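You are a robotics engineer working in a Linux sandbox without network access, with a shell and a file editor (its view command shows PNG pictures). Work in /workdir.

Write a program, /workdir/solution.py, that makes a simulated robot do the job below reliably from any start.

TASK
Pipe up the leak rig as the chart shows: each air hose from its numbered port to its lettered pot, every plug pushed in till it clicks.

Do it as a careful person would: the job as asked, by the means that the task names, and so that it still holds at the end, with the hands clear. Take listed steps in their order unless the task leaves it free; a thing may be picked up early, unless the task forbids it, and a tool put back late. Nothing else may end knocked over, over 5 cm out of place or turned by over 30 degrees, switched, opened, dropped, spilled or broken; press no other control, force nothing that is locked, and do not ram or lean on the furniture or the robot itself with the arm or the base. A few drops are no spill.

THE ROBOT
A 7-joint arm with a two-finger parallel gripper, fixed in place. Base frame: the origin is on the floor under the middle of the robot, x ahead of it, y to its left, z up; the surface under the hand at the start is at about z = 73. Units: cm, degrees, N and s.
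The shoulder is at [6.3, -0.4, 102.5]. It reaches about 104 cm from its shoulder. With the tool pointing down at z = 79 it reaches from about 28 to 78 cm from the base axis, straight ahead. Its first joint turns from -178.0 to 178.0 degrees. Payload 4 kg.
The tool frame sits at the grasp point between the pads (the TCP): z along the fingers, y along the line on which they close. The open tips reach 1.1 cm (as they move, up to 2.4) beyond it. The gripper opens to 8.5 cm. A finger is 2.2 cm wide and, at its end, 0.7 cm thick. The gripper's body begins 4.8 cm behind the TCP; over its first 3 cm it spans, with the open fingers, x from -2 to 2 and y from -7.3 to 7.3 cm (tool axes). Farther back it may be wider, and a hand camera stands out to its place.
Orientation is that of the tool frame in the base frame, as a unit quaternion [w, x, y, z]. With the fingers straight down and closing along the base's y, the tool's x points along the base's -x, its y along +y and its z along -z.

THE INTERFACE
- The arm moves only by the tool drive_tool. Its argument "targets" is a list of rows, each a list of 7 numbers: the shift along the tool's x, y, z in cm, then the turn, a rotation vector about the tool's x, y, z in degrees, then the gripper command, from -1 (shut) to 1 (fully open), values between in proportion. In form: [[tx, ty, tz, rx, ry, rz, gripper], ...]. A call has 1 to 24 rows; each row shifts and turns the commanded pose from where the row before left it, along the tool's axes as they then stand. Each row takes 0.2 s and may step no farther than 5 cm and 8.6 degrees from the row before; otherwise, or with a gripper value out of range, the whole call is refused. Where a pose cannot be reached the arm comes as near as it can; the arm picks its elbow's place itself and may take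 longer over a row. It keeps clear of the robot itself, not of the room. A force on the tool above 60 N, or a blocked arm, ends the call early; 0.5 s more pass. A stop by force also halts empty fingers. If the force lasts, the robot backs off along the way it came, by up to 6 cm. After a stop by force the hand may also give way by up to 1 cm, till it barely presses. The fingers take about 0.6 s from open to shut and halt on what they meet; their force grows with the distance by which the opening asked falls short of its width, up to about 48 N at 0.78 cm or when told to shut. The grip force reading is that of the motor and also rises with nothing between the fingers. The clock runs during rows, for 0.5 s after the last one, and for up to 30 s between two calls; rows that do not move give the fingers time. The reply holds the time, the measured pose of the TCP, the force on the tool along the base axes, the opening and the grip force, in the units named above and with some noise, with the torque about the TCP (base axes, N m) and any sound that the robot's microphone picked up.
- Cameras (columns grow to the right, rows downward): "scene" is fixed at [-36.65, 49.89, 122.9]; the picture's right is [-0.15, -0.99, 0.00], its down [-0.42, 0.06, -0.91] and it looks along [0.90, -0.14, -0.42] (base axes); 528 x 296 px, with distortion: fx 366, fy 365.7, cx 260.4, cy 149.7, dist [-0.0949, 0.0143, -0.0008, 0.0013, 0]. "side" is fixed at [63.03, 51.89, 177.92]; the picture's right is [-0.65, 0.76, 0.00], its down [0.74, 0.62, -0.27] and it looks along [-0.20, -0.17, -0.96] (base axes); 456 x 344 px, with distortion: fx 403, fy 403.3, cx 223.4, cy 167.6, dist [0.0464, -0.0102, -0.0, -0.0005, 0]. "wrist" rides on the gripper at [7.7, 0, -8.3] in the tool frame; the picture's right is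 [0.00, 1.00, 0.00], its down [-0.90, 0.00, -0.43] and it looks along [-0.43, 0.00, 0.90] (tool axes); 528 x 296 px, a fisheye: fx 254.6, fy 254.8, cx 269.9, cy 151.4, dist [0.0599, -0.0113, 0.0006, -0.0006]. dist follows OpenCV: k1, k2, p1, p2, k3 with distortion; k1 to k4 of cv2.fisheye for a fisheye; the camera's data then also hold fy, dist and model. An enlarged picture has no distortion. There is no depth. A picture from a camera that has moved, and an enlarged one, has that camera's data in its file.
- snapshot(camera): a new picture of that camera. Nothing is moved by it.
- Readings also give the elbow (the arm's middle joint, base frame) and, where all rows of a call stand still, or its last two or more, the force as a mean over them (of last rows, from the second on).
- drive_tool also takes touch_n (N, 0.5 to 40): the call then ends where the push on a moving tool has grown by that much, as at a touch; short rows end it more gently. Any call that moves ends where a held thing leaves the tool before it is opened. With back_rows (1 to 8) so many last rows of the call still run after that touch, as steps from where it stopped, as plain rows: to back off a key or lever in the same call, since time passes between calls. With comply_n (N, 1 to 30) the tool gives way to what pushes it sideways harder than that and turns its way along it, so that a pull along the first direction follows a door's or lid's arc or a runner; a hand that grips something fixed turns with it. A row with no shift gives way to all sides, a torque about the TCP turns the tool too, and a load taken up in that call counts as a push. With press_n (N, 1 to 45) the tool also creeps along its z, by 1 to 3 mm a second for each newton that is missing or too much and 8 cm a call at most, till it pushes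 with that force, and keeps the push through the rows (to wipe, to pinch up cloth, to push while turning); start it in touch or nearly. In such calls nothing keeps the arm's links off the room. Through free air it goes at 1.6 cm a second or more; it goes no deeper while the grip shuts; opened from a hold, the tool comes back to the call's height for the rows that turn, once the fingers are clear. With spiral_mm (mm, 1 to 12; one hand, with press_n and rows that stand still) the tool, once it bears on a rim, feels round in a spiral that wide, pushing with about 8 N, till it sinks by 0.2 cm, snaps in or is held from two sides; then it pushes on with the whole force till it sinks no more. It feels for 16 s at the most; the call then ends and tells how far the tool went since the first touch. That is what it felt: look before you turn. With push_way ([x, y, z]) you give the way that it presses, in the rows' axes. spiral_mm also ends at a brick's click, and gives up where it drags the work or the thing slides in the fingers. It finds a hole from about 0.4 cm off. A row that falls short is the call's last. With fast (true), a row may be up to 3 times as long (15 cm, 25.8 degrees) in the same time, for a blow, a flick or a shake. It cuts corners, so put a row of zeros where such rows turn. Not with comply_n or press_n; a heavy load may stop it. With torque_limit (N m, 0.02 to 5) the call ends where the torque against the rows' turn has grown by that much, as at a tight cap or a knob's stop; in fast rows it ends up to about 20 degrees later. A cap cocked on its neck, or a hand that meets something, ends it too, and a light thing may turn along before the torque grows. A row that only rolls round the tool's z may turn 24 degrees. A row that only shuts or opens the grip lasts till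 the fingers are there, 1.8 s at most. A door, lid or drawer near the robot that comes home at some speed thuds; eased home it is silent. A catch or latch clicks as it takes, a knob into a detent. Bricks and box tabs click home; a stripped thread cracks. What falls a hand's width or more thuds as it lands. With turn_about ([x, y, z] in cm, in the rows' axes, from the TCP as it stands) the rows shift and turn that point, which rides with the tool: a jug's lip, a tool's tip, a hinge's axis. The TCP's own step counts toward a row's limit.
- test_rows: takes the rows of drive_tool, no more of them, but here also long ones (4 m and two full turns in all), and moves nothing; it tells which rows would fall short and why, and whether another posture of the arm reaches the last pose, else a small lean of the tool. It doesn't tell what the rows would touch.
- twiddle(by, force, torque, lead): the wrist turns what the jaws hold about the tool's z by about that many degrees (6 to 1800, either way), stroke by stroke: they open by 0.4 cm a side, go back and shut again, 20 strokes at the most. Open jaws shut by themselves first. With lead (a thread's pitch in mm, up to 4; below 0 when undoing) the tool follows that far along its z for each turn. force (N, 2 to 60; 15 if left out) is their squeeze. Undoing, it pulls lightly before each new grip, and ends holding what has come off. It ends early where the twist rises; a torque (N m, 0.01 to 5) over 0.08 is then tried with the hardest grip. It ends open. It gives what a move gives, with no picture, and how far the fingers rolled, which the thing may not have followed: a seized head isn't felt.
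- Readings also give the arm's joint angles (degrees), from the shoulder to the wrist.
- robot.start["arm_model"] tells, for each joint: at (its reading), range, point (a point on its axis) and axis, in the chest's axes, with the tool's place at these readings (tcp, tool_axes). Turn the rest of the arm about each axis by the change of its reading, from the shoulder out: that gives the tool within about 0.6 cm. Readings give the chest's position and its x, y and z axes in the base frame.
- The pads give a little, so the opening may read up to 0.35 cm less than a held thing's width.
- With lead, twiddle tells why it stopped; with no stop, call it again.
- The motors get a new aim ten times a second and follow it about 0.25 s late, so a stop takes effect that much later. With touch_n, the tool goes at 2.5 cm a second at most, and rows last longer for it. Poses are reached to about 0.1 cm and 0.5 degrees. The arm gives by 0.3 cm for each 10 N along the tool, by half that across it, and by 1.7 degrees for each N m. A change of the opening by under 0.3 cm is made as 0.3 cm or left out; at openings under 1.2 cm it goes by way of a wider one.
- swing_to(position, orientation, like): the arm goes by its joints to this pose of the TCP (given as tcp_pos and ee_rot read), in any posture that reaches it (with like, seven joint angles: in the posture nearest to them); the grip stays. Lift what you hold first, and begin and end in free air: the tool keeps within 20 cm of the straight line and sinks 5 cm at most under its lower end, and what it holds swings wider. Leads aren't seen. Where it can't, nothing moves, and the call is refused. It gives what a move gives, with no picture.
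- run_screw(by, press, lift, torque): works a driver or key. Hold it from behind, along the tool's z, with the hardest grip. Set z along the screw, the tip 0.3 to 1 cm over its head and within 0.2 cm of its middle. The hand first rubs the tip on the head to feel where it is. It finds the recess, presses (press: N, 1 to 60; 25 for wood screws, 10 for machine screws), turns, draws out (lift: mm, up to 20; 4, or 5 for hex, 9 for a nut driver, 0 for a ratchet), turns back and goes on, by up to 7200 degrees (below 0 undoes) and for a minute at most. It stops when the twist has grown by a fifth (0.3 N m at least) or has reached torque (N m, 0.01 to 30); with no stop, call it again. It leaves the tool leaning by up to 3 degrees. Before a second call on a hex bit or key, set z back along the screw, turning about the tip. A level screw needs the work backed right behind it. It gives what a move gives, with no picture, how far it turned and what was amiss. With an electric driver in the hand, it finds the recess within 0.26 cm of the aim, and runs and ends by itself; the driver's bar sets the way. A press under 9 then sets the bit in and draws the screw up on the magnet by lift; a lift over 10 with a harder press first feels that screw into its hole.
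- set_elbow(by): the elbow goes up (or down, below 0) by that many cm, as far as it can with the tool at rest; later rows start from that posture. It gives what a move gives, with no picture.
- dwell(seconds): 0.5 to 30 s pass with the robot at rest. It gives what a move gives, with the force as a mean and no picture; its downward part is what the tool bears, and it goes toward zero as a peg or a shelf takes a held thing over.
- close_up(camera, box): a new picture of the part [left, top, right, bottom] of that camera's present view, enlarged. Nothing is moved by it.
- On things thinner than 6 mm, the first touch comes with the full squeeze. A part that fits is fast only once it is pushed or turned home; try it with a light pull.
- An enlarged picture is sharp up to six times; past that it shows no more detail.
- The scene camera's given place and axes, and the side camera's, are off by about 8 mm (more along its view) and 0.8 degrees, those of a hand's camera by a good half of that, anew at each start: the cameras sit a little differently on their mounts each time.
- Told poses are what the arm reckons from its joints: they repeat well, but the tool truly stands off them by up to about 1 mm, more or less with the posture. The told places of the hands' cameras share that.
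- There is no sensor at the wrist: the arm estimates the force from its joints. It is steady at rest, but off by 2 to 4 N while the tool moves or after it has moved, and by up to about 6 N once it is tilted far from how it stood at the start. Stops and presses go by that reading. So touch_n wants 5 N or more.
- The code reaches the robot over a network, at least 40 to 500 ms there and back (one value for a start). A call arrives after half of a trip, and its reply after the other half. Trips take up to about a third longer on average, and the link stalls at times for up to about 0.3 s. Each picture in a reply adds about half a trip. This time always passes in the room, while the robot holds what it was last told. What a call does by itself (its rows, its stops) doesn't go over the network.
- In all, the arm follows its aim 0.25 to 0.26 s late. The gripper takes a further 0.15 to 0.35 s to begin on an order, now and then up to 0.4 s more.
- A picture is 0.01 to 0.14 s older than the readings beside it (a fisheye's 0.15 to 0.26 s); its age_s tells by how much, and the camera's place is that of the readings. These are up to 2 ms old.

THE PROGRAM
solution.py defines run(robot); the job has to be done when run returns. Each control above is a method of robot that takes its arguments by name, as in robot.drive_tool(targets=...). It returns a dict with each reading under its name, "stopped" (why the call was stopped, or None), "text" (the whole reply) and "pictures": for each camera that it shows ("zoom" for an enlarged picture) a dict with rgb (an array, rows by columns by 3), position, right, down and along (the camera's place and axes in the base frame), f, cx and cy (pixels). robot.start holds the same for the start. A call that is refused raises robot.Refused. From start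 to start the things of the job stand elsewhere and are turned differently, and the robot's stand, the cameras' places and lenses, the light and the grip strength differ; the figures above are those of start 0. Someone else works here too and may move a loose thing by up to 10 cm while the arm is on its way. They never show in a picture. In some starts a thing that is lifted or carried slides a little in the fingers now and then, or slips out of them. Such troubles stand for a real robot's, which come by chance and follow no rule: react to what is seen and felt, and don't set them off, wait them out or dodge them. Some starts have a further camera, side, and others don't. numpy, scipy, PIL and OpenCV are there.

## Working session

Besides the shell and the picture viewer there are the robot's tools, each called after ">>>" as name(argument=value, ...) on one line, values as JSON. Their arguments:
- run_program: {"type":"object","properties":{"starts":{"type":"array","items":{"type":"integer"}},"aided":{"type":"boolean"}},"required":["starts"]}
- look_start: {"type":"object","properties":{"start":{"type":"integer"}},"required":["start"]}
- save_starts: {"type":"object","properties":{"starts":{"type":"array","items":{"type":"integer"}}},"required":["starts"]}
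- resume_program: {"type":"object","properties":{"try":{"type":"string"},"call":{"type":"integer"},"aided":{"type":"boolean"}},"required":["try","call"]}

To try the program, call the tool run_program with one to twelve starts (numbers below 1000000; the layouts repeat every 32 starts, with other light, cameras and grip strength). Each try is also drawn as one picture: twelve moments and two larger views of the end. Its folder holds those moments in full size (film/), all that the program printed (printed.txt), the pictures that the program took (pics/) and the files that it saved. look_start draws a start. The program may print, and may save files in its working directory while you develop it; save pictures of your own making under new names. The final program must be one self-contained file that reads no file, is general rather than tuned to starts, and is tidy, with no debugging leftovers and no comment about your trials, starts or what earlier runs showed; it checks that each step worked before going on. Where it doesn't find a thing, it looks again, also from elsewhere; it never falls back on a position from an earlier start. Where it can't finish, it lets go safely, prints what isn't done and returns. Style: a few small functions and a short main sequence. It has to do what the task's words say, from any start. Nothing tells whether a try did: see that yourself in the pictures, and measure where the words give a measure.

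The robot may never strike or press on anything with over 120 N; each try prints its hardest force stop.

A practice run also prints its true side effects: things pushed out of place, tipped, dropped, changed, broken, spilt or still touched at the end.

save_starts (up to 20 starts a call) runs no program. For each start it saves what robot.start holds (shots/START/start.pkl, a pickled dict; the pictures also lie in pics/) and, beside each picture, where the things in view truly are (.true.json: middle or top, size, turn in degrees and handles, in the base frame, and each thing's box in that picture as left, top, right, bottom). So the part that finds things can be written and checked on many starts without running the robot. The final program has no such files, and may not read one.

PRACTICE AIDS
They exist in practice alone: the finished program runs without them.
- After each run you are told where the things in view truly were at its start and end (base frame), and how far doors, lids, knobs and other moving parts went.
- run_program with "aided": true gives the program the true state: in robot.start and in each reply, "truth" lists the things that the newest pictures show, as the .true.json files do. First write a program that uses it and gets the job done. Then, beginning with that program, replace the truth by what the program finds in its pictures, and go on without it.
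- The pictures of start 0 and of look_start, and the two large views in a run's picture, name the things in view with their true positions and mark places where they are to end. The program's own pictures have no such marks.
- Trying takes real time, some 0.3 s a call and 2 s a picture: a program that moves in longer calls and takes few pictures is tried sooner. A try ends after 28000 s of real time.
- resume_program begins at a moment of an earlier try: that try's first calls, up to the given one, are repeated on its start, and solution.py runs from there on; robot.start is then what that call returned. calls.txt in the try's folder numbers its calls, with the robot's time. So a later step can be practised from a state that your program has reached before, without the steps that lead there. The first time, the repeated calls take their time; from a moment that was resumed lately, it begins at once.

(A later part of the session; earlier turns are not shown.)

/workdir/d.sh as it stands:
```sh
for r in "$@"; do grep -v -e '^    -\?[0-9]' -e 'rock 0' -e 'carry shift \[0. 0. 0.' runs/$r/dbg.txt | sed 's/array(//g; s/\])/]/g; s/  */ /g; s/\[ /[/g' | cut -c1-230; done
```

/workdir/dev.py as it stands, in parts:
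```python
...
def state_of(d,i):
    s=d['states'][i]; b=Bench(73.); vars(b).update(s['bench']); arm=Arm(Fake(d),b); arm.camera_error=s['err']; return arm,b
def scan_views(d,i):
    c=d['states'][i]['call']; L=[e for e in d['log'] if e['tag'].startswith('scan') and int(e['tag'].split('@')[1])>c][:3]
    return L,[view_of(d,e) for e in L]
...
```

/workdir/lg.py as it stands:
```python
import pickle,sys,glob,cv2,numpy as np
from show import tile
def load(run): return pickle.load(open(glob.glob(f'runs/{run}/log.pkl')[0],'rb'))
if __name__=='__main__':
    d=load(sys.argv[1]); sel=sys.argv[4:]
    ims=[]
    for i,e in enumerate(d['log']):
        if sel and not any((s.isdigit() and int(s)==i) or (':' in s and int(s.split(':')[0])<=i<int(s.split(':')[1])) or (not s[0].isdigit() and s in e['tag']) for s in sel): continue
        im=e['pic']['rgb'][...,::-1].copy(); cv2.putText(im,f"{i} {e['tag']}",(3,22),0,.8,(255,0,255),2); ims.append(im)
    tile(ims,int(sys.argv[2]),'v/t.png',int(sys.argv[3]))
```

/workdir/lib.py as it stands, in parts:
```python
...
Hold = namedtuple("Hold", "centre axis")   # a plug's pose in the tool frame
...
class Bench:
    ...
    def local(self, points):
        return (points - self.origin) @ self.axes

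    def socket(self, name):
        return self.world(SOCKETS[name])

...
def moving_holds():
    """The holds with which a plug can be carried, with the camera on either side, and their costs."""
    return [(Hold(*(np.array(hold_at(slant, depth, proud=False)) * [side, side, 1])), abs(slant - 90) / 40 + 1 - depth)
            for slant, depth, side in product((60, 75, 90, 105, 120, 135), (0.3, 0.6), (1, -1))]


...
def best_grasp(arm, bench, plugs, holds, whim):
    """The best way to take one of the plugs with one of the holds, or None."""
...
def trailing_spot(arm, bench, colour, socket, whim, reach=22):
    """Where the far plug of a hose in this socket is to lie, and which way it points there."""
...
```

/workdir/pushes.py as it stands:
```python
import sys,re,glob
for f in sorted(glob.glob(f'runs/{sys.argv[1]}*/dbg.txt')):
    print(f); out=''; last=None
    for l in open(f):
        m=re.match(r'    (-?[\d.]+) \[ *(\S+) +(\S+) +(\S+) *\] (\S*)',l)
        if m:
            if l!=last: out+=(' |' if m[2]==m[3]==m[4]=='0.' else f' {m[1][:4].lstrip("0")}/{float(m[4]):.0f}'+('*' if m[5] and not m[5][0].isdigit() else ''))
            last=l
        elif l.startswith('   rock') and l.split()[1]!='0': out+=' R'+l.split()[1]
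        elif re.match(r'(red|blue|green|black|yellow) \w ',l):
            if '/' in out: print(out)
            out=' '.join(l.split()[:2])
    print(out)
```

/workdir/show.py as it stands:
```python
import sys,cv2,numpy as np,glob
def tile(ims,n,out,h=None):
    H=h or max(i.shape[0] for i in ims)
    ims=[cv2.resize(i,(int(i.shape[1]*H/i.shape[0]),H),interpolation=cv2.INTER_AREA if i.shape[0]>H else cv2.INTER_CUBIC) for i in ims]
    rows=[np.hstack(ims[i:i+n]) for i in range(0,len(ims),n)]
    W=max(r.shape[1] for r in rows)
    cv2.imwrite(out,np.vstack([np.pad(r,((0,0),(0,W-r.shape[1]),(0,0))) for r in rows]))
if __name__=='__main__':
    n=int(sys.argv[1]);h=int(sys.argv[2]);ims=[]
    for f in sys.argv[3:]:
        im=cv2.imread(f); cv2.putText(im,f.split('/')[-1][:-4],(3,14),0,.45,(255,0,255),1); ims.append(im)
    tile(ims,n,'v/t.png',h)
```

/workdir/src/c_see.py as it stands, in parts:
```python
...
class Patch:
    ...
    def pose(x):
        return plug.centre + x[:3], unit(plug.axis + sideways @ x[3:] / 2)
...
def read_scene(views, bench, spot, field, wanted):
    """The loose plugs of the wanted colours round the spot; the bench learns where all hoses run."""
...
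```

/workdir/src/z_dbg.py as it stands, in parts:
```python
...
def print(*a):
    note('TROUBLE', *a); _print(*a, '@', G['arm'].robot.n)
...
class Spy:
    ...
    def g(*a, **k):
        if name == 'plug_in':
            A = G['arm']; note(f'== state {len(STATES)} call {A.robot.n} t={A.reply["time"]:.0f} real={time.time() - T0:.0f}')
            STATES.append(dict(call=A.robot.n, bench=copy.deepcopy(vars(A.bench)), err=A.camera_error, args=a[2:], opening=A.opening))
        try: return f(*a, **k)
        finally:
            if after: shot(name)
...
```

View /workdir/v/t.png

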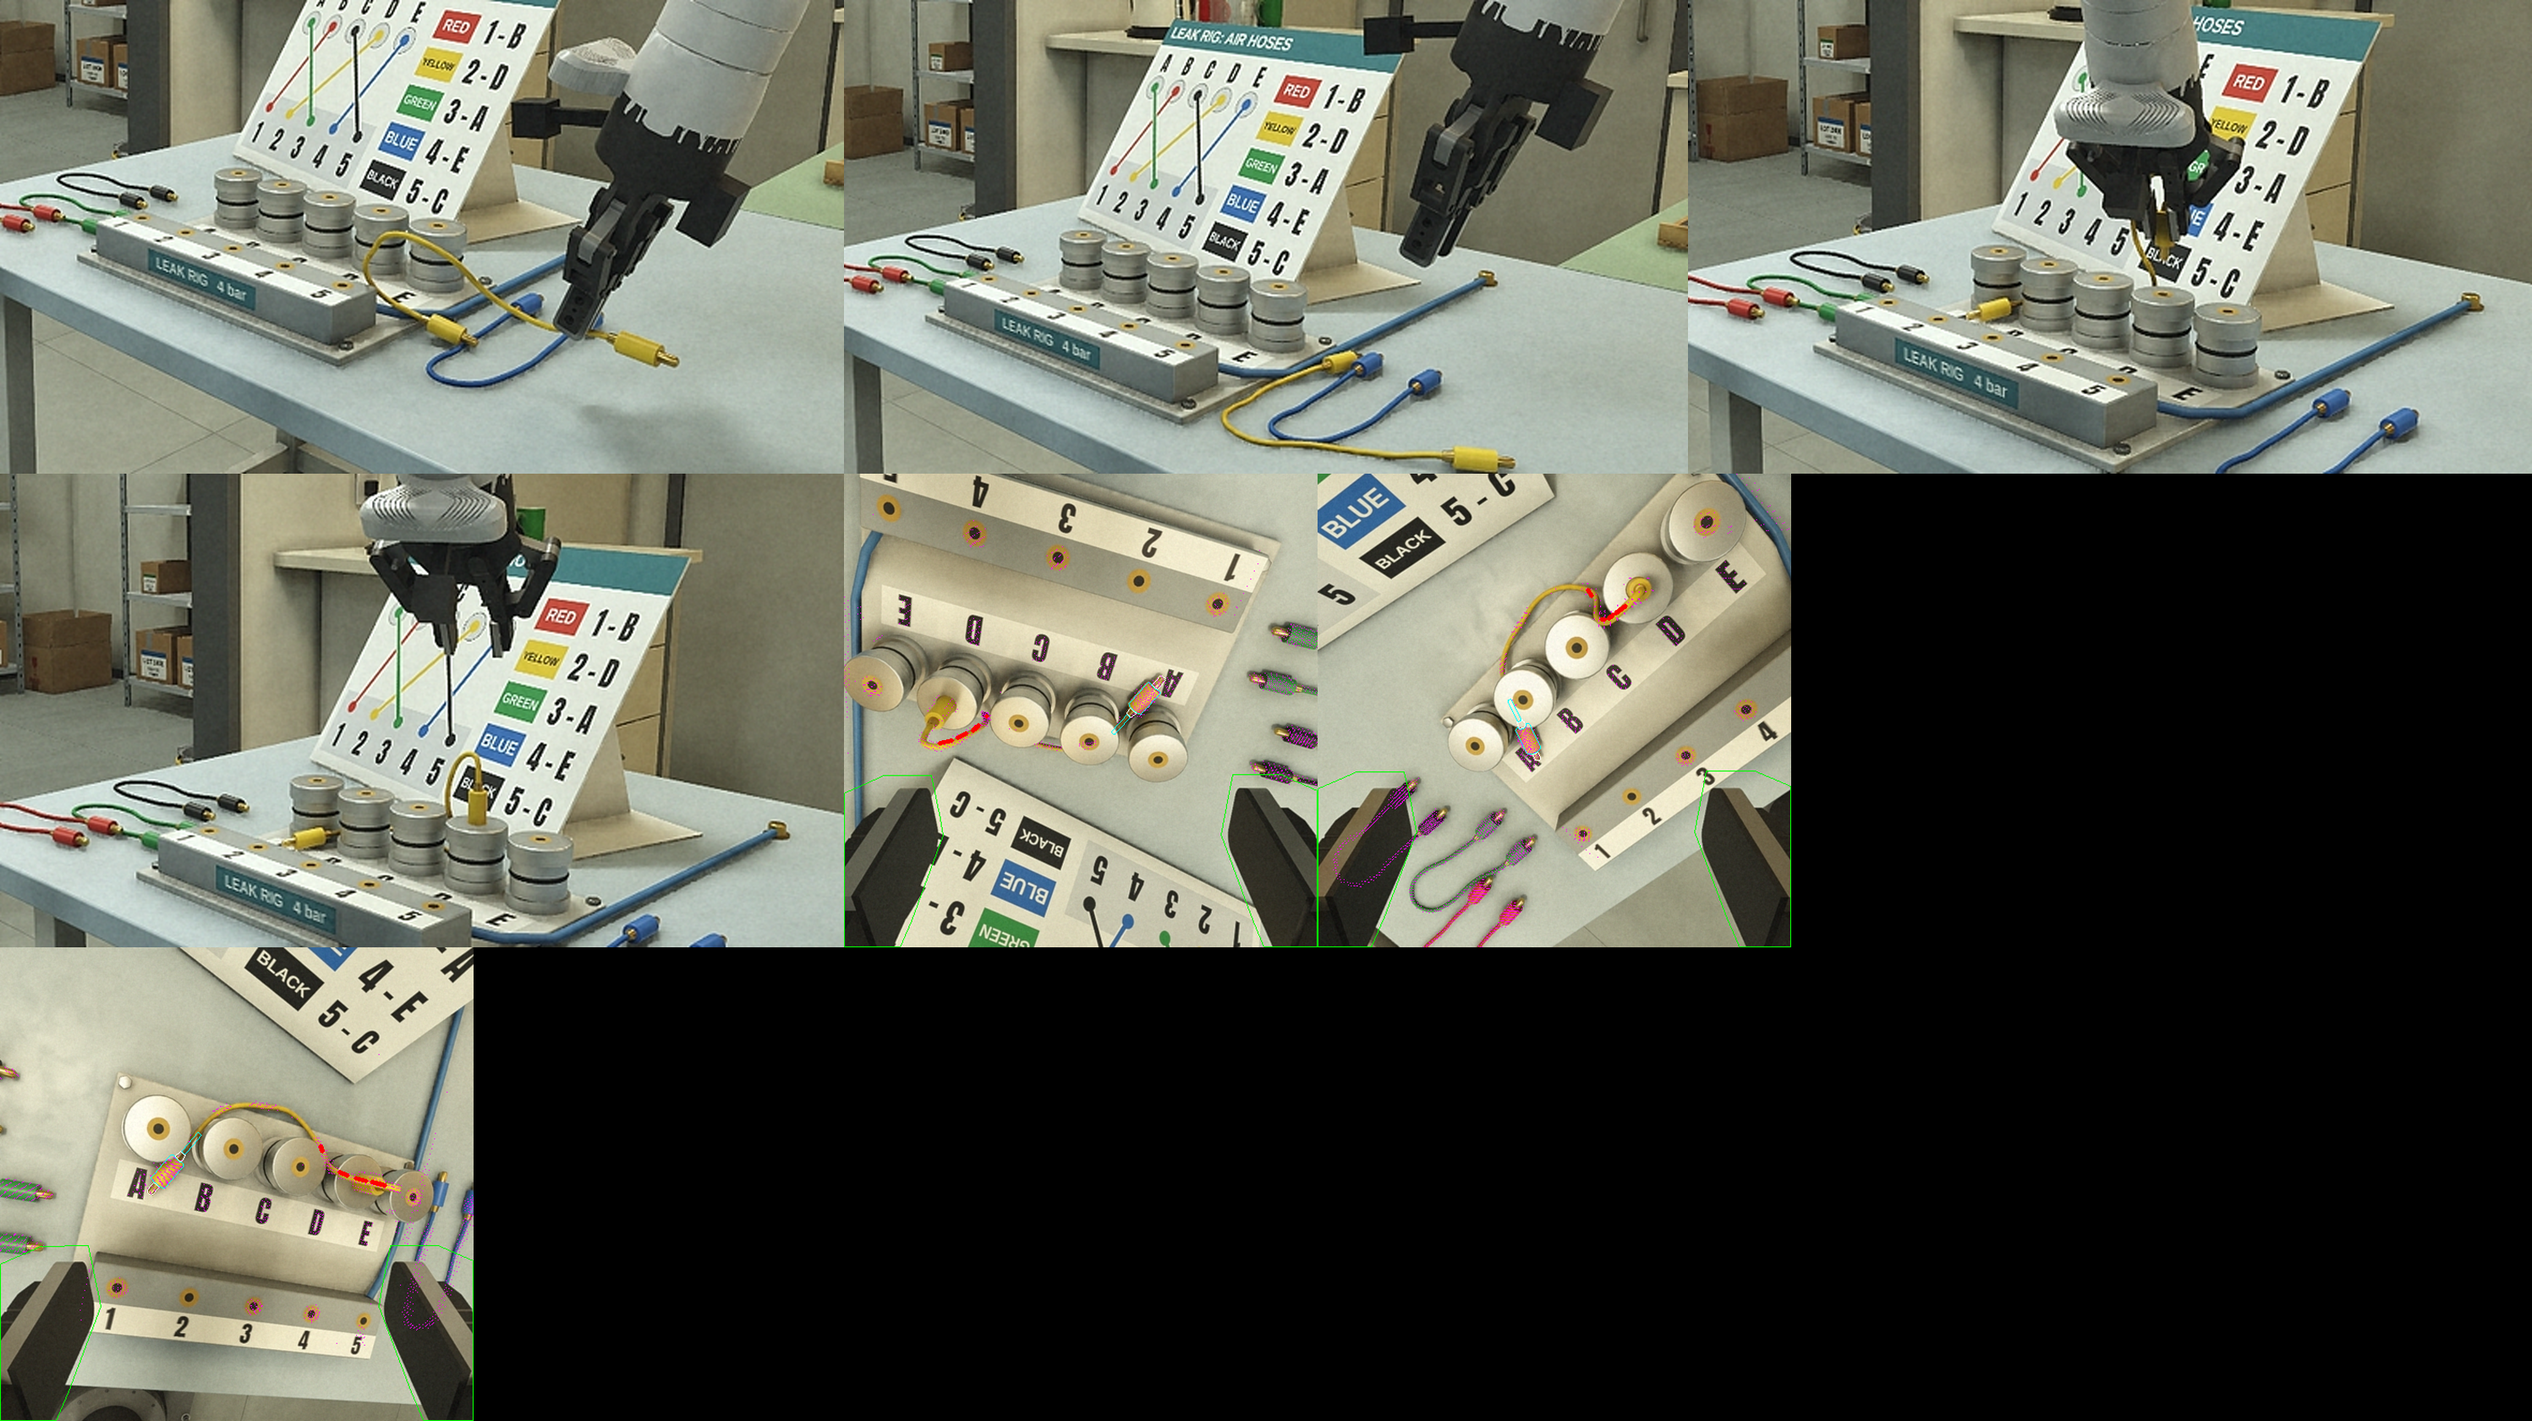

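```bash
cd /workdir && cat > e.sh <<'E'
sh d.sh $1 | grep -v -e '^ look' -e '^ short' -e '^ home' -e '^ carry' -e '^tcp_pos' -e '^ee_rot' -e '^force' -e '^mean f' -e '^ft_t' -e '^grip_w' -e '^finger_f' -e 'fetch None drag None' | sed 's/; the commanded pose.*@/ @/' | cut -c1-190
E
sh e.sh 028_start2 | awk '/state 12 /{f=1} /state 22 /{f=0} f'; echo =====; sh e.sh 028_start14 | awk '/state 28 /{f=1} /state 47 /{f=0} f'; echo; grep -c 'not home' runs/02[0-9]_*/dbg.txt | grep -v ':0'; grep blocked runs/02[0-7]_*/dbg.txt | cut -c1-100
```

```text
== state 12 call 747 t=1210 real=1390
green 3 [([-16.7 , 9.64, 1.31], [0.06, -0.89, -0.46], 0.95)] (66, 3.4, -0.32, [-0.1, -1. ], 0.9, 4.0, [59., 59., -18., 70., 38., 63., 129.])
 lean [0.71 -0.7 0. ] far end [-12. 13. 6.05] [0. 54. 0. 122. -88. 66. -5.] 3.9
 pressed [-2.86 -4.01 42.75] time: 1299.5
TROUBLE green hose, socket 3: the plug did not click
== state 13 call 813 t=1309 real=1559
green 3 [] None
 fetch None drag (-110, 3.4, -0.21, [-0.2, -1. ], 1.0, 2.8, [50., 51., 0., 73., 3., 73., 54.])
 lay at [-26.74 6.78 0.75] [-0.79 -0.61 0. ] 0.3356646292609243 [77.82 50.44 -0. 80.23 26.15 50.69 -102.3 ]
TROUBLE green hose, socket 3: the hose caught on something
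== state 14 call 861 t=1398 real=1658
green 3 [] None
 fetch None drag (-90, 3.4, -0.01, [-0.4, -0.9], 1.0, 0.5, [55., 50., 0., 71., 14., 78., 33.])
 lay at [-21.66 0.24 0.75] [-0.92 -0.39 0. ] 1.1039290742700891 [64.34 42.92 -0.01 93.79 0.01 43.29 -86.86]
TROUBLE green hose, socket 3: the hose caught on something
== state 15 call 908 t=1485 real=1757
green 3 [] None
 fetch None drag (-110, 3.4, -0.0, [-0., -1.], 1.0, 2.5, [44., 36., 0., 93., 1., 51., 65.])
 lay at [-27.48 17.04 0.75] [-0.96 -0.26 0. ] -1.8281338759579207 [73.31 69.1 0. 35.96 19.73 80.32 -107.58]
 !! swing_to the held thing left the tool @ 942
TROUBLE green hose, socket 3: a swing was stopped: the held thing left the tool; the commanded pose is now the measured one
== state 16 call 948 t=1563 real=1832
green 3 [] None
 fetch None drag (-110, 3.4, -0.33, [-0.3, -1. ], 0.9, 2.2, [42., 58., 0., 54., -6., 92., 36.])
 lay at [-26.74 6.78 0.75] [-0.6 -0.8 0. ] 2.747730395292618 [77.18 47.66 -0.01 86.83 28.67 41.99 -90.61]
TROUBLE green hose, socket 3: the hose caught on something
== state 17 call 996 t=1655 real=1950
green 3 [] None
 fetch None drag (-110, 3.4, -0.09, [-0.4, -0.9], 1.0, 2.4, [59., 51., 0., 70., 17., 74., 55.])
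 lay at [-21.66 0.24 0.75] [-0.92 -0.39 0. ] -1.1633203259122555 [76.91 45.15 0.01 92.87 26.72 48.61 -118.41]
TROUBLE green hose, socket 3: the hose caught on something
== state 18 call 1042 t=1743 real=2057
green 3 [] None
 fetch None drag (-90, 3.4, -0.01, [0., -1.], 1.0, 0.4, [42., 35., 0., 93., -2., 51., 40.])
 lay at [-27.48 17.04 0.75] [-0.86 -0.51 0. ] 0.34466080780281116 [64.19 65.05 -0.01 43.15 0.01 71.8 -79.2 ]
== state 19 call 1103 t=1856 real=2184
blue E [([25.78, 6.52, 0.81], [-0.94, 0.35, -0. ], 1.0), ([27.09, 10.54, 0.81], [-0.95, 0.33, -0.01], 1.0)] (35, 2.6, 0.12, [0.8, -0.6], 1.0, 3.7, [-8., 81., 0., 39., -47., 92., 138.])
 lean [-0.91 0.42 0. ] far end [29.54 -0.28 0.75] [46. 64. 0. 43. 31. 90. 60.] 1.9
 heard snap @ 1170
 pressed [-7.25 0.66 32.09] time: 1959.4
 !! drive_tool stopped in row 2: the force on the tool passed its limit at 64 N (the readings are from after the stop) @ 1171
== state 20 call 1175 t=1969 real=2328
blue 4 [([23.57, 6.24, 1.06], [0.35, -0.86, -0.36], 0.97)] (66, 3.4, 0.12, [0., -1.], 1.0, 5.1, [16., 62., 0., 58., -2., 68., -125.])
 FORCED drag (-90, 3.4, -0.01, [0.5, -0.8], 1.0, 0.5, [8., 50., -0., 95., -64., 27., 105.])
 lay at [26.82 6.97 0.75] [0.93 -0.38 0. ] 4.440892098500626e-16 [14.65 56.03 -0. 63.69 0. 60.28 97.85]
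== state 21 call 1213 t=2034 real=2406
blue 4 [([28.25, 4.76, 1.15], [0.55, -0.74, -0.39], 0.92)] (50, 3.4, -0.1, [0.6, -0.8], 0.9, 3.0, [22., 61., 0., 63., 20., 63., -134.])
 lean [-0.9 -0.43 0. ] far end [12. 13. 6.05] [49. 46. -21. 119. 87. 66. 21.] 1.7
 heard snap @ 1266
=====
== state 28 call 1503 t=2526 real=3276
red 1 [([-11.97, -0.04, 5.22], [-0.04, 0.02, -1. ], 0.83)] (35, 3.4, -0.0, [-0.6, -0.8], 1.0, 1.0, [43., 48., 0., 98., -65., 39., -56.])
 heard pop @ 1539
 lean [0.91 -0.42 0. ] far end [-29.47 13.37 0.75] [44. 43. 0. 98. -59. 39. -67.] 0.6
 pressed [-4.33 -8. 40.27] time: 2647.1
finger_
TROUBLE red hose, socket 1: the plug did not click
== state 29 call 1586 t=2657 real=3454
red 1 [([-12.09, -0.01, 5.61], [0.05, 0.01, -1. ], 0.86)] (35, 3.4, 0.03, [-0.5, -0.8], 1.0, 4.1, [49., 71., 0., 37., -24., 95., -49.])
 lean [0.82 -0.57 0. ] far end [-29.47 13.37 0.75] [47. 40. 0. 104. -67. 30. -69.] 0.4
 pressed [-4.04 -5.05 40.95] time: 2755.8
TROUBLE red hose, socket 1: the plug did not click
== state 30 call 1658 t=2765 real=3591
red 1 [([-12.07, 0.02, 5.57], [0.05, -0.04, -1. ], 0.87)] (42, 3.4, -0.07, [-0.7, -0.7], 1.0, 5.4, [84., 52., 0., 90., 60., 50., 57.])
 lean [0.91 0.42 0. ] far end [-25.41 17.44 0.75] [42. 65. 0. 52. -37. 88. -53.] 0.0
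 heard snap @ 1724
 pressed [-2.1 -9.95 39.72] time: 2866.0
== state 31 call 1729 t=2876 real=3757
red B [([-17.11, 6.11, 0.85], [-0.25, 0.96, -0.1 ], 1.0)] None
 fetch (60, 3.4, 0.11, [0.4, -0.9], 1.0, 4.9, [59., 54., -19., 87., 59., 28., -55.]) drag None
 !! drive_tool stopped in row 2: the force on the tool changed by as much as was asked @ 1748
TROUBLE red hose, socket B: the fingers met something before they were round the plug
== state 32 call 1753 t=2922 real=3793
red B [([-17.13, 6.13, 0.78], [-0.25, 0.96, -0.08], 0.99)] None
 fetch (75, 2.6, 0.23, [0.3, -1. ], 1.0, 8.7, [72., 60., -0., 66., 20., 49., -23.]) drag None
 !! drive_tool stopped in row 2: the force on the tool changed by as much as was asked @ 1772
TROUBLE red hose, socket B: the fingers met something before they were round the plug
== state 33 call 1777 t=2967 real=3827
red B [([-17.13, 6.13, 0.82], [-0.25, 0.96, -0.09], 0.97)] None
 fetch (60, 2.6, 0.23, [0.5, -0.9], 1.0, 11.2, [73., 54., -0., 86., 44., 25., -47.]) drag (90, 3.4, -0.01, [-0.1, -1. ], 1.0, 0.6, [64., 62., -0., 57., -1., 64., 0.])
TROUBLE red hose, socket B: there is no place to lay the plug down
== state 34 call 1806 t=3021 real=3876
red B [([-16.8 , 5.58, 0.8 ], [-0.21, 0.97, -0.1 ], 0.98)] None
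 fetch (75, 2.0, 0.23, [0.3, -1. ], 1.0, 11.3, [72., 60., -0., 65., 19., 51., -24.]) drag None
TROUBLE red hose, socket B: the plug slipped out of the fingers
 !! drive_tool stopped in row 1: the held thing left the tool @ 1834
== state 35 call 1838 t=3079 real=3923
red B [([-17.58, 5.16, 0.77], [-0.3 , 0.95, -0.1 ], 0.96)] None
 fetch (75, 2.0, -0.13, [0.2, -1. ], 1.0, 13.6, [61., 57., -0., 70., -11., 44., 6.]) drag (70, 2.6, 0.6, [-0., -1.], 0.8, 4.9, [84., 60., 0., 77., 49., 54., -41.])
 lay at [-24.71 9.72 0.75] [-0.99 0.13 0. ] -0.9413722954481565 [60.97 65.04 -0.02 45.29 -20.61 62.99 74.89]
== state 36 call 1875 t=3143 real=4003
red B [([-29.05, 8.93, 1.05], [-0.91, 0.15, -0.4 ], 0.91)] (35, 3.4, -0.0, [0.5, -0.9], 1.0, -0.3, [60., 67., -0., 56., -38., 50., 89.])
 lean [-0.91 -0.42 0. ] far end [-12. -0. 4.05] [75. 65. 16. 44. 23. 73. 85.] 1.5
 heard snap @ 1931
== state 37 call 1948 t=3249 real=4155
green A [([-20.32, 1.52, 0.75], [0.99, 0.1 , -0.01], 0.96), ([-21.2 , 4.39, 0.75], [1. , -0.06, -0.01], 0.95)] (58, 2.0, -0.0, [0.5, -0.9], 1.0, 6.7, [86., 78., 15., 30., 12., 89., -121.])
 lean [-0.26 -0.97 0. ] far end [-34. 12.97 0.75] [75. 51. 0. 98. -68. -40. -145.] 2.1
 heard snap @ 2008
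== state 38 call 2013 t=3353 real=4283
green 3 [([-18.69, 15. , 0.96], [-0.94, -0.27, -0.19], 0.93)] (66, 3.4, 0.12, [0.2, -1. ], 1.0, 6.7, [60., 77., 15., 24., -29., 75., 102.])
 FORCED drag None
 lean [0.82 -0.57 0. ] far end [-12. 13. 6.05] [18. 56. 0. 107. -91. 65. -19.] 1.5
 pressed [-4.85 -4.47 40.46] time: 3453.3
TROUBLE green hose, socket 3: the plug did not click
== state 39 call 2081 t=3463 real=4432
green 3 [] None
 fetch None drag (-90, 3.4, -0.01, [0.4, -0.9], 1.0, 1.0, [49., 40., -0., 91., -20., 30., 40.])
TROUBLE green hose, socket 3: there is no place to lay the plug down
== state 40 call 2124 t=3551 real=4520
green 3 [] None
 fetch None drag (-70, 2.6, -0.01, [-0.2, -1. ], 1.0, 3.9, [55., 60., 0., 45., 3., 86., 15.])
TROUBLE green hose, socket 3: the fingers closed to 0.03 cm instead of 0.44
== state 41 call 2159 t=3619 real=4578
green 3 [] None
 fetch None drag (-70, 3.4, -0.01, [0.2, -1. ], 1.0, 2.5, [52., 48., -0., 69., -7., 56., 37.])
 lay at [-24.68 3.24 0.75] [-0.99 -0.13 0. ] 0.5882522814779911 [61.83 60.07 -0.01 57.8 -22.75 60.77 -88.34]
TROUBLE green hose, socket 3: the hose caught on something
== state 42 call 2208 t=3711 real=4692
green 3 [] None
 fetch None drag (-90, 3.4, 0.49, [0.7, -0.8], 0.9, 4.9, [69., 43., 0., 107., -73., -32., 80.])
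TROUBLE green hose, socket 3: there is no place to lay the plug down
== state 43 call 2249 t=3791 real=4772
green 3 [] None
 fetch None drag (-90, 2.6, -0.01, [0.3, -1. ], 1.0, 4.1, [51., 43., -0., 84., -9., 39., 26.])
TROUBLE green hose, socket 3: there is no place to lay the plug down
== state 44 call 2287 t=3869 real=4852
green 3 [] None
 fetch None drag (-70, 2.6, -0.01, [-0., -1.], 1.0, 4.9, [56., 65., 0., 36., 5., 94., 20.])
TROUBLE green hose, socket 3: the fingers closed to 0.08 cm instead of 0.44
== state 45 call 2323 t=3938 real=4913
green 3 [] None
 fetch None drag (-90, 2.6, -0.01, [0.5, -0.8], 1.0, 6.3, [60., 41., 23., 102., -78., 31., 96.])
TROUBLE green hose, socket 3: there is no place to lay the plug down
== state 46 call 2375 t=4040 real=5022
blue E [([19.05, 14.21, 0.73], [0.11, 0.99, -0.01], 1.0), ([23.4 , 14.13, 0.73], [0.09, 1. , -0.01], 0.99)] (35, 3.4, -0.01, [0.8, -0.6], 1.0, 2.0, [25., 61., -0., 101., 21., -37., -9.])
 lean [-0.42 -0.91 0. ] far end [33.26 7.33 0.75] [34. 46. -21. 90. 74. 30. 93.] 1.0
 pressed [-10.42 -8.4 39.23] time: 4144.2
TROUBLE blue hose, socket E: the plug did not click

runs/026_start9/dbg.txt:   !! drive_tool stopped in row 3: the arm was blocked (hand on something ou
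runs/026_start9/dbg.txt:   !! drive_tool stopped in row 3: the arm was blocked; the commanded pose i
```

```bash
cd /workdir && grep -B22 -A3 blocked runs/026_start9/dbg.txt | cut -c1-250; python3 pushes.py 026 | tail -12; grep -B3 'state 28 call' runs/028_start14/dbg.txt | cut -c1-200
```

```text
    0.22 [0.6 1.  4.6]  1.5
    0.22 [0.6 1.  4.6]  1.5
    0.23 [0.1 0.8 6.2]  1.5
    0.28 [-0.6 -1.5  8.8]  1.5
    0.36 [-0.7 -0.8  8.8]  1.5
    0.37 [-0.8 -1.8 11.6]  1.5
    0.41 [ 0.1 -1.  12.3]  1.5
   rock 0
    0.57 [-0.9 -0.  10.1]  1.5
    0.57 [-1.5 -0.6 12.1]  1.5
    0.59 [-0.  -2.5 17. ]  1.5
    0.66 [ 1.6 -1.7 18.6]  1.5
    0.66 [ 1.6 -1.7 18.6]  1.5
    0.67 [-0.3 -2.4 21.4]  1.5
    0.73 [-0.7 -2.  23.8]  1.5
    0.74 [-1.9 -1.8 27.1]  1.5
    0.76 [-0.6 -1.7 29.7]  1.5
    0.77 [-2.6 -1.2 32.4]  1.5
    0.78 [-1.9 -2.3 35.8]  1.5
    1.02 [ 0.6 -1.1 36.1]  1.5
    1.26 [ 0.  -0.2 35.6]  1.5
    1.53 [ 0.1 -1.2 36.3]  1.5
   !! drive_tool stopped in row 3: the arm was blocked (hand on something outside); the commanded pose is now the measured one @ 930
    0.43 [0. 0. 0.]  1.05
    0.6 [-1.  -0.  -0.6]  1.05
    0.65 [-0.1 -0.8 -0.1]  1.05
    0.65 [-0.6 -1.6  3.2]  1.05
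    0.66 [ 1.1 -0.9  4.1]  1.05
    0.66 [-0.4 -2.2  6.6]  1.05
    0.67 [-1.6 -1.2  9.7]  1.09
    0.68 [-0.  -0.2 10.8]  1.09
    0.68 [-0.4 -0.7 12.9]  1.09
    0.69 [-0.6 -2.7 16.2]  1.09
    0.7 [-0.9 -2.3 19.4]  1.12
    0.71 [-1.5 -1.8 22.4]  1.12
    0.71 [ 1.3 -1.7 24.8]  1.16
    0.72 [-1.8 -4.3 29.4]  1.16
    0.72 [-0.6 -1.4 30.9]  0.95
    0.73 [ 0.4 -0.6 32.8]  0.95
    0.74 [-1.1 -2.5 36.5]  0.99
   !! drive_tool stopped in row 3: the arm was blocked; the commanded pose is now the measured one @ 952
TROUBLE green hose, socket A: the plug did not click
== state 16 call 957 t=1938 real=1931
green A [(array([-16.45,  18.99,   1.07]), array([-0.91,  0.17, -0.37]), 0.99), (array([-11.99,  13.11,   7.54]), array([-0.  , -0.08, -1.  ]), 0.52)] (35, 3.4, -0.01, array([-0.5, -0.9]), 1.0, 1.8, array([ 66.,  51.,  -0.,  78.,  33.,  28., 124.]))
yellow D | .05/-0 .19/-0 .24/3 .25/5 .28/8 .29/8 .32/12 .36/13 .41/13 .43/16 .55/18 .56/21 R5 .72/19 .71/22 .81/25 .82/30 .83/33 1.35/30*
yellow 2 | .08/-1 .27/-0 .47/-0 .7/-0 .79/1 .79/3 .79/6 .85/10 .9/12 .91/12 1.19/14 1.2/18 1.2/21 1.2/26 1.2/31 1.2/35 1.21/40 1.21/43 | .53/-1 .72/-1 .92/-1 1.11/0 1.34/-1 1.52/-1 1.73/-1 1.92/-1
yellow 2 | .09/0 .17/2 .22/3 .27/7 .37/10 .37/12 .58/11 .58/14 .59/14 .66/17 .67/22 .82/24 .81/28 1.2/27*
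black 5 | .01/-1 .15/1 .26/4 .33/6 .54/7 .56/10 .61/11 .64/13 .64/13 .69/17 .78/19 1.13/18*
black C | .02/0 .03/3 .03/5 .03/8 .02/10 .02/12 | .02/-0 .16/1 .19/4 .23/5 .32/7 .5/7 .52/7 .57/10 .59/15 .61/13 .65/15 .7/19 .71/22 .97/23 1.18/22*
red 1 | .04/0 .18/3 .2/5 .24/7 .31/9 .37/11 .55/10 .56/13 .58/15 .59/16 .65/19 .75/25 .76/28 1.15/28*
red B | -0.0/0 .19/1 .21/2 .28/4 .31/5 .36/8 .54/9 .56/11 .63/12 .63/13 .68/15 .7/18 .7/21 .79/24 1.07/26*
green A | .01/-1 .15/0 .22/5 .23/6 .28/9 .36/9 .37/12 .41/12 .57/10 .57/12 .59/17 .66/19 .67/21 .73/24 .74/27 .76/30 .77/32 .78/36 1.02/36 1.26/36 1.53/36 | .6/-1 .65/-0 .65/3 .66/4 .66/7 .67/10 .68/11 .68/13 .69/16 .7/19 .71/22 .71/25 .72/29 .72/31 .73/33 .74/36
green A | .1/0 .23/1 .26/2 .31/5 .34/5 .37/7 .44/10 .44/12 .62/11 .63/14 .64/14 .66/16 .66/18 .71/21 .71/25 .72/28 .84/30 .85/33 .85/36 1.28/35*
green 3 | .02/0 .1/1 .3/2 .34/4 .4/7 .59/7 .64/9 .68/12 .69/13 .73/15 .77/19 .84/22 1.25/20*
blue E | .07/0 .08/2 .21/3 .23/6 .28/6 .31/8 .57/9 .58/12 .59/15 .64/13 .65/16 .67/20 .7/23 .9/24 1.2/25*
blue 4 | .03/0 .19/2 .21/3 .25/5 .37/8 .53/9 .54/11 .64/13 .64/12 .66/16 .77/20 .79/24 .79/28 1.11/30*
finger_force
TROUBLE red hose, socket 1: the plug did not click
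   heard snap @ 1499
== state 28 call 1503 t=2526 real=3276
```

```bash
cd /workdir && for r in 022 023 024 025 026; do python3 pushes.py $r 2>/dev/null; done | grep -E '/(3[3-9]|4[0-9]) \|' | sed -E 's/^([a-z]+ .) .*( [^ ]+ [^ ]+ [^ ]+ \|[^|]*)$/\1 ..\2/' | cut -c1-250; for r in 022 023 024 025 026; do python3 pushes.py $r 2>/dev/null; done | grep -oE '[0-9]+\*' | tr -d '*' | sort -n | uniq -c | awk '{printf "%s:%s ", $2, $1}'; cat runs/026_start9/calls.txt | sed -n '925,955p' | tr '\n' ';'
```

```text
yellow 2 .. .54/40 .58/43 .68/46 | .3/0 .42/2 .44/6 .45/7 .54/10 .59/13 .65/17 .67/22
yellow 2 .. .72/36 .77/40 .95/43 | .27/-1 .47/1 .71/0 .92/-0 1.12/-0 1.35/-0 1.51/-1 1.72/1 1.91/1
blue 4 .. 1.63/36 1.63/42 1.63/46 | .51/0 .59/3 .62/6 .62/10 .64/14 .65/18 .69/24 .71/32 1.11/32*
green A .. 1.75/36 1.75/39 1.75/43 | .45/0 .62/2 .64/4 .65/7 .66/8 .67/11 .64/13 .65/16 .65/21 .66/24 .7/28 .73/31 .74/34 1.09/37*
yellow 2 .. 1.2/35 1.21/40 1.21/43 | .53/-1 .72/-1 .92/-1 1.11/0 1.34/-1 1.52/-1 1.73/-1 1.92/-1
green A .. 1.02/36 1.26/36 1.53/36 | .6/-1 .65/-0 .65/3 .66/4 .66/7 .67/10 .68/11 .68/13 .69/16 .7/19 .71/22 .71/25 .72/29 .72/31 .73/33 .74/36
16:3 17:4 18:5 19:7 20:7 21:1 22:2 23:3 24:6 25:7 26:2 27:7 28:4 29:3 30:3 31:3 32:6 34:1 35:2 36:1 37:1 39:1 925 1880.2 s drive_tool;926 1881.8 s drive_tool;927 1883.4 s drive_tool;928 1885.0 s drive_tool;929 1886.6 s drive_tool;930 1888.9 s drive_tool;931 1890.1 s drive_tool;932 1892.5 s drive_tool;933 1895.0 s drive_tool;934 1896.9 s drive_tool;935 1898.6 s drive_tool;936 1900.3 s drive_tool;937 1901.8 s drive_tool;938 1903.5 s drive_tool;939 1905.0 s drive_tool;940 1906.7 s drive_tool;941 1908.3 s drive_tool;942 1909.9 s drive_tool;943 1911.5 s drive_tool;944 1913.1 s drive_tool;945 1914.7 s drive_tool;946 1916.3 s drive_tool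;947 1917.9 s drive_tool;948 1919.5 s drive_tool;949 1921.6 s drive_tool;950 1923.2 s drive_tool;951 1924.8 s drive_tool;952 1926.9 s drive_tool;953 1928.1 s drive_tool;954 1930.5 s drive_tool;955 1933.2 s drive_tool;
```

```bash
cd /workdir && cp -r src old/src_028 && cat > t11.py <<'E'
from dev import *
def show(g): return g and (round(float(np.degrees(np.arctan2(*g.hold.axis[::2])))), g.opening, round(float(g.tool[2, 1]), 2), round(float(g.cost), 1))
for r,st in (('028_start14',3),('028_start14',31),('028_start14',34),('026_start1',15),('026_start9',21),('026_start14',0)):
    d=load(r); arm,b=state_of(d,st); b.tried=[]; col,s,anchor=d['states'][st]['args'][:3]; L,V=scan_views(d,st); arm.q=L[-1]['q']; w=np.zeros(3)
    last=b.last_seen[col]; spot=(2*last+b.socket(anchor))/3 if anchor else last
    P=read_scene(V,b,spot,18,[col]); print(r,st,col,[b.local(p.centre) for p in P])
    for sh in (0,-.8,-1.3,.8):
        H=[(Hold(h.centre+sh*h.axis,h.axis),c) for h,c in moving_holds()]; t=time.time()
        print('   ',sh,show(best_grasp(arm,b,P,H,w)),round(time.time()-t,1))
    if anchor:
        sp,ax=trailing_spot(arm,b,col,anchor,w,16); print('  trail',b.local(sp),ax@b.axes)
E
python3 t11.py
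```

```text
028_start14 3 yellow [array([-10.08,   9.62,   1.8 ])]
    0 None 0.2
    -0.8 (-120, 2.0, -0.25, 5.6) 0.2
    -1.3 (-90, 2.6, -0.13, 3.2) 0.3
    0.8 None 0.2
  trail [-7.87 20.98  0.75] [-0.87  0.5   0.  ]
028_start14 31 red [array([-17.11,   6.11,   0.85])]
    0 (60, 3.4, 0.11, 4.9) 0.3
    -0.8 (75, 2.6, 0.23, 3.5) 0.3
    -1.3 (75, 2.6, 0.23, 2.6) 0.3
    0.8 (75, 3.4, 0.11, 3.9) 0.5
  trail [-24.71   9.72   0.75] [-0.79  0.61  0.  ]
028_start14 34 red [array([-16.8 ,   5.58,   0.8 ])]
    0 (75, 2.0, 0.23, 4.9) 0.3
    -0.8 (75, 2.6, 0.23, 4.4) 0.2
    -1.3 None 0.2
    0.8 (75, 3.4, 0.11, 2.8) 0.4
  trail [-24.71   9.72   0.75] [-0.79  0.61  0.  ]
026_start1 15 green [array([-16.62,  10.88,   1.08])]
    0 (-135, 3.4, 0.22, 4.8) 0.6
    -0.8 (-120, 3.4, 0.22, 4.4) 0.4
    -1.3 (-75, 2.6, 0.22, 8.5) 0.3
    0.8 (-135, 2.6, 0.11, 4.9) 0.6
  trail [-25.92   5.11   0.75] [-0.87 -0.49  0.  ]
026_start9 21 blue [array([17.56, 11.92,  1.08])]
    0 (-75, 3.4, -0.12, 5.7) 0.5
    -0.8 (-135, 3.4, -0.23, 11.0) 0.3
    -1.3 None 0.3
    0.8 (-105, 3.4, -0.01, 3.1) 0.9
  trail [27.45  8.86  0.75] [ 0.97 -0.26  0.  ]
026_start14 0 yellow [array([22.71, -0.85,  0.67]), array([22.03,  0.8 ,  0.66])]
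    0 (120, 3.4, 0.13, 9.4) 0.8
    -0.8 (120, 3.4, 0.13, 8.0) 0.9
    -1.3 (-60, 3.4, -0.13, 7.7) 0.9
    0.8 (-105, 3.4, 0.12, 8.2) 0.8
```

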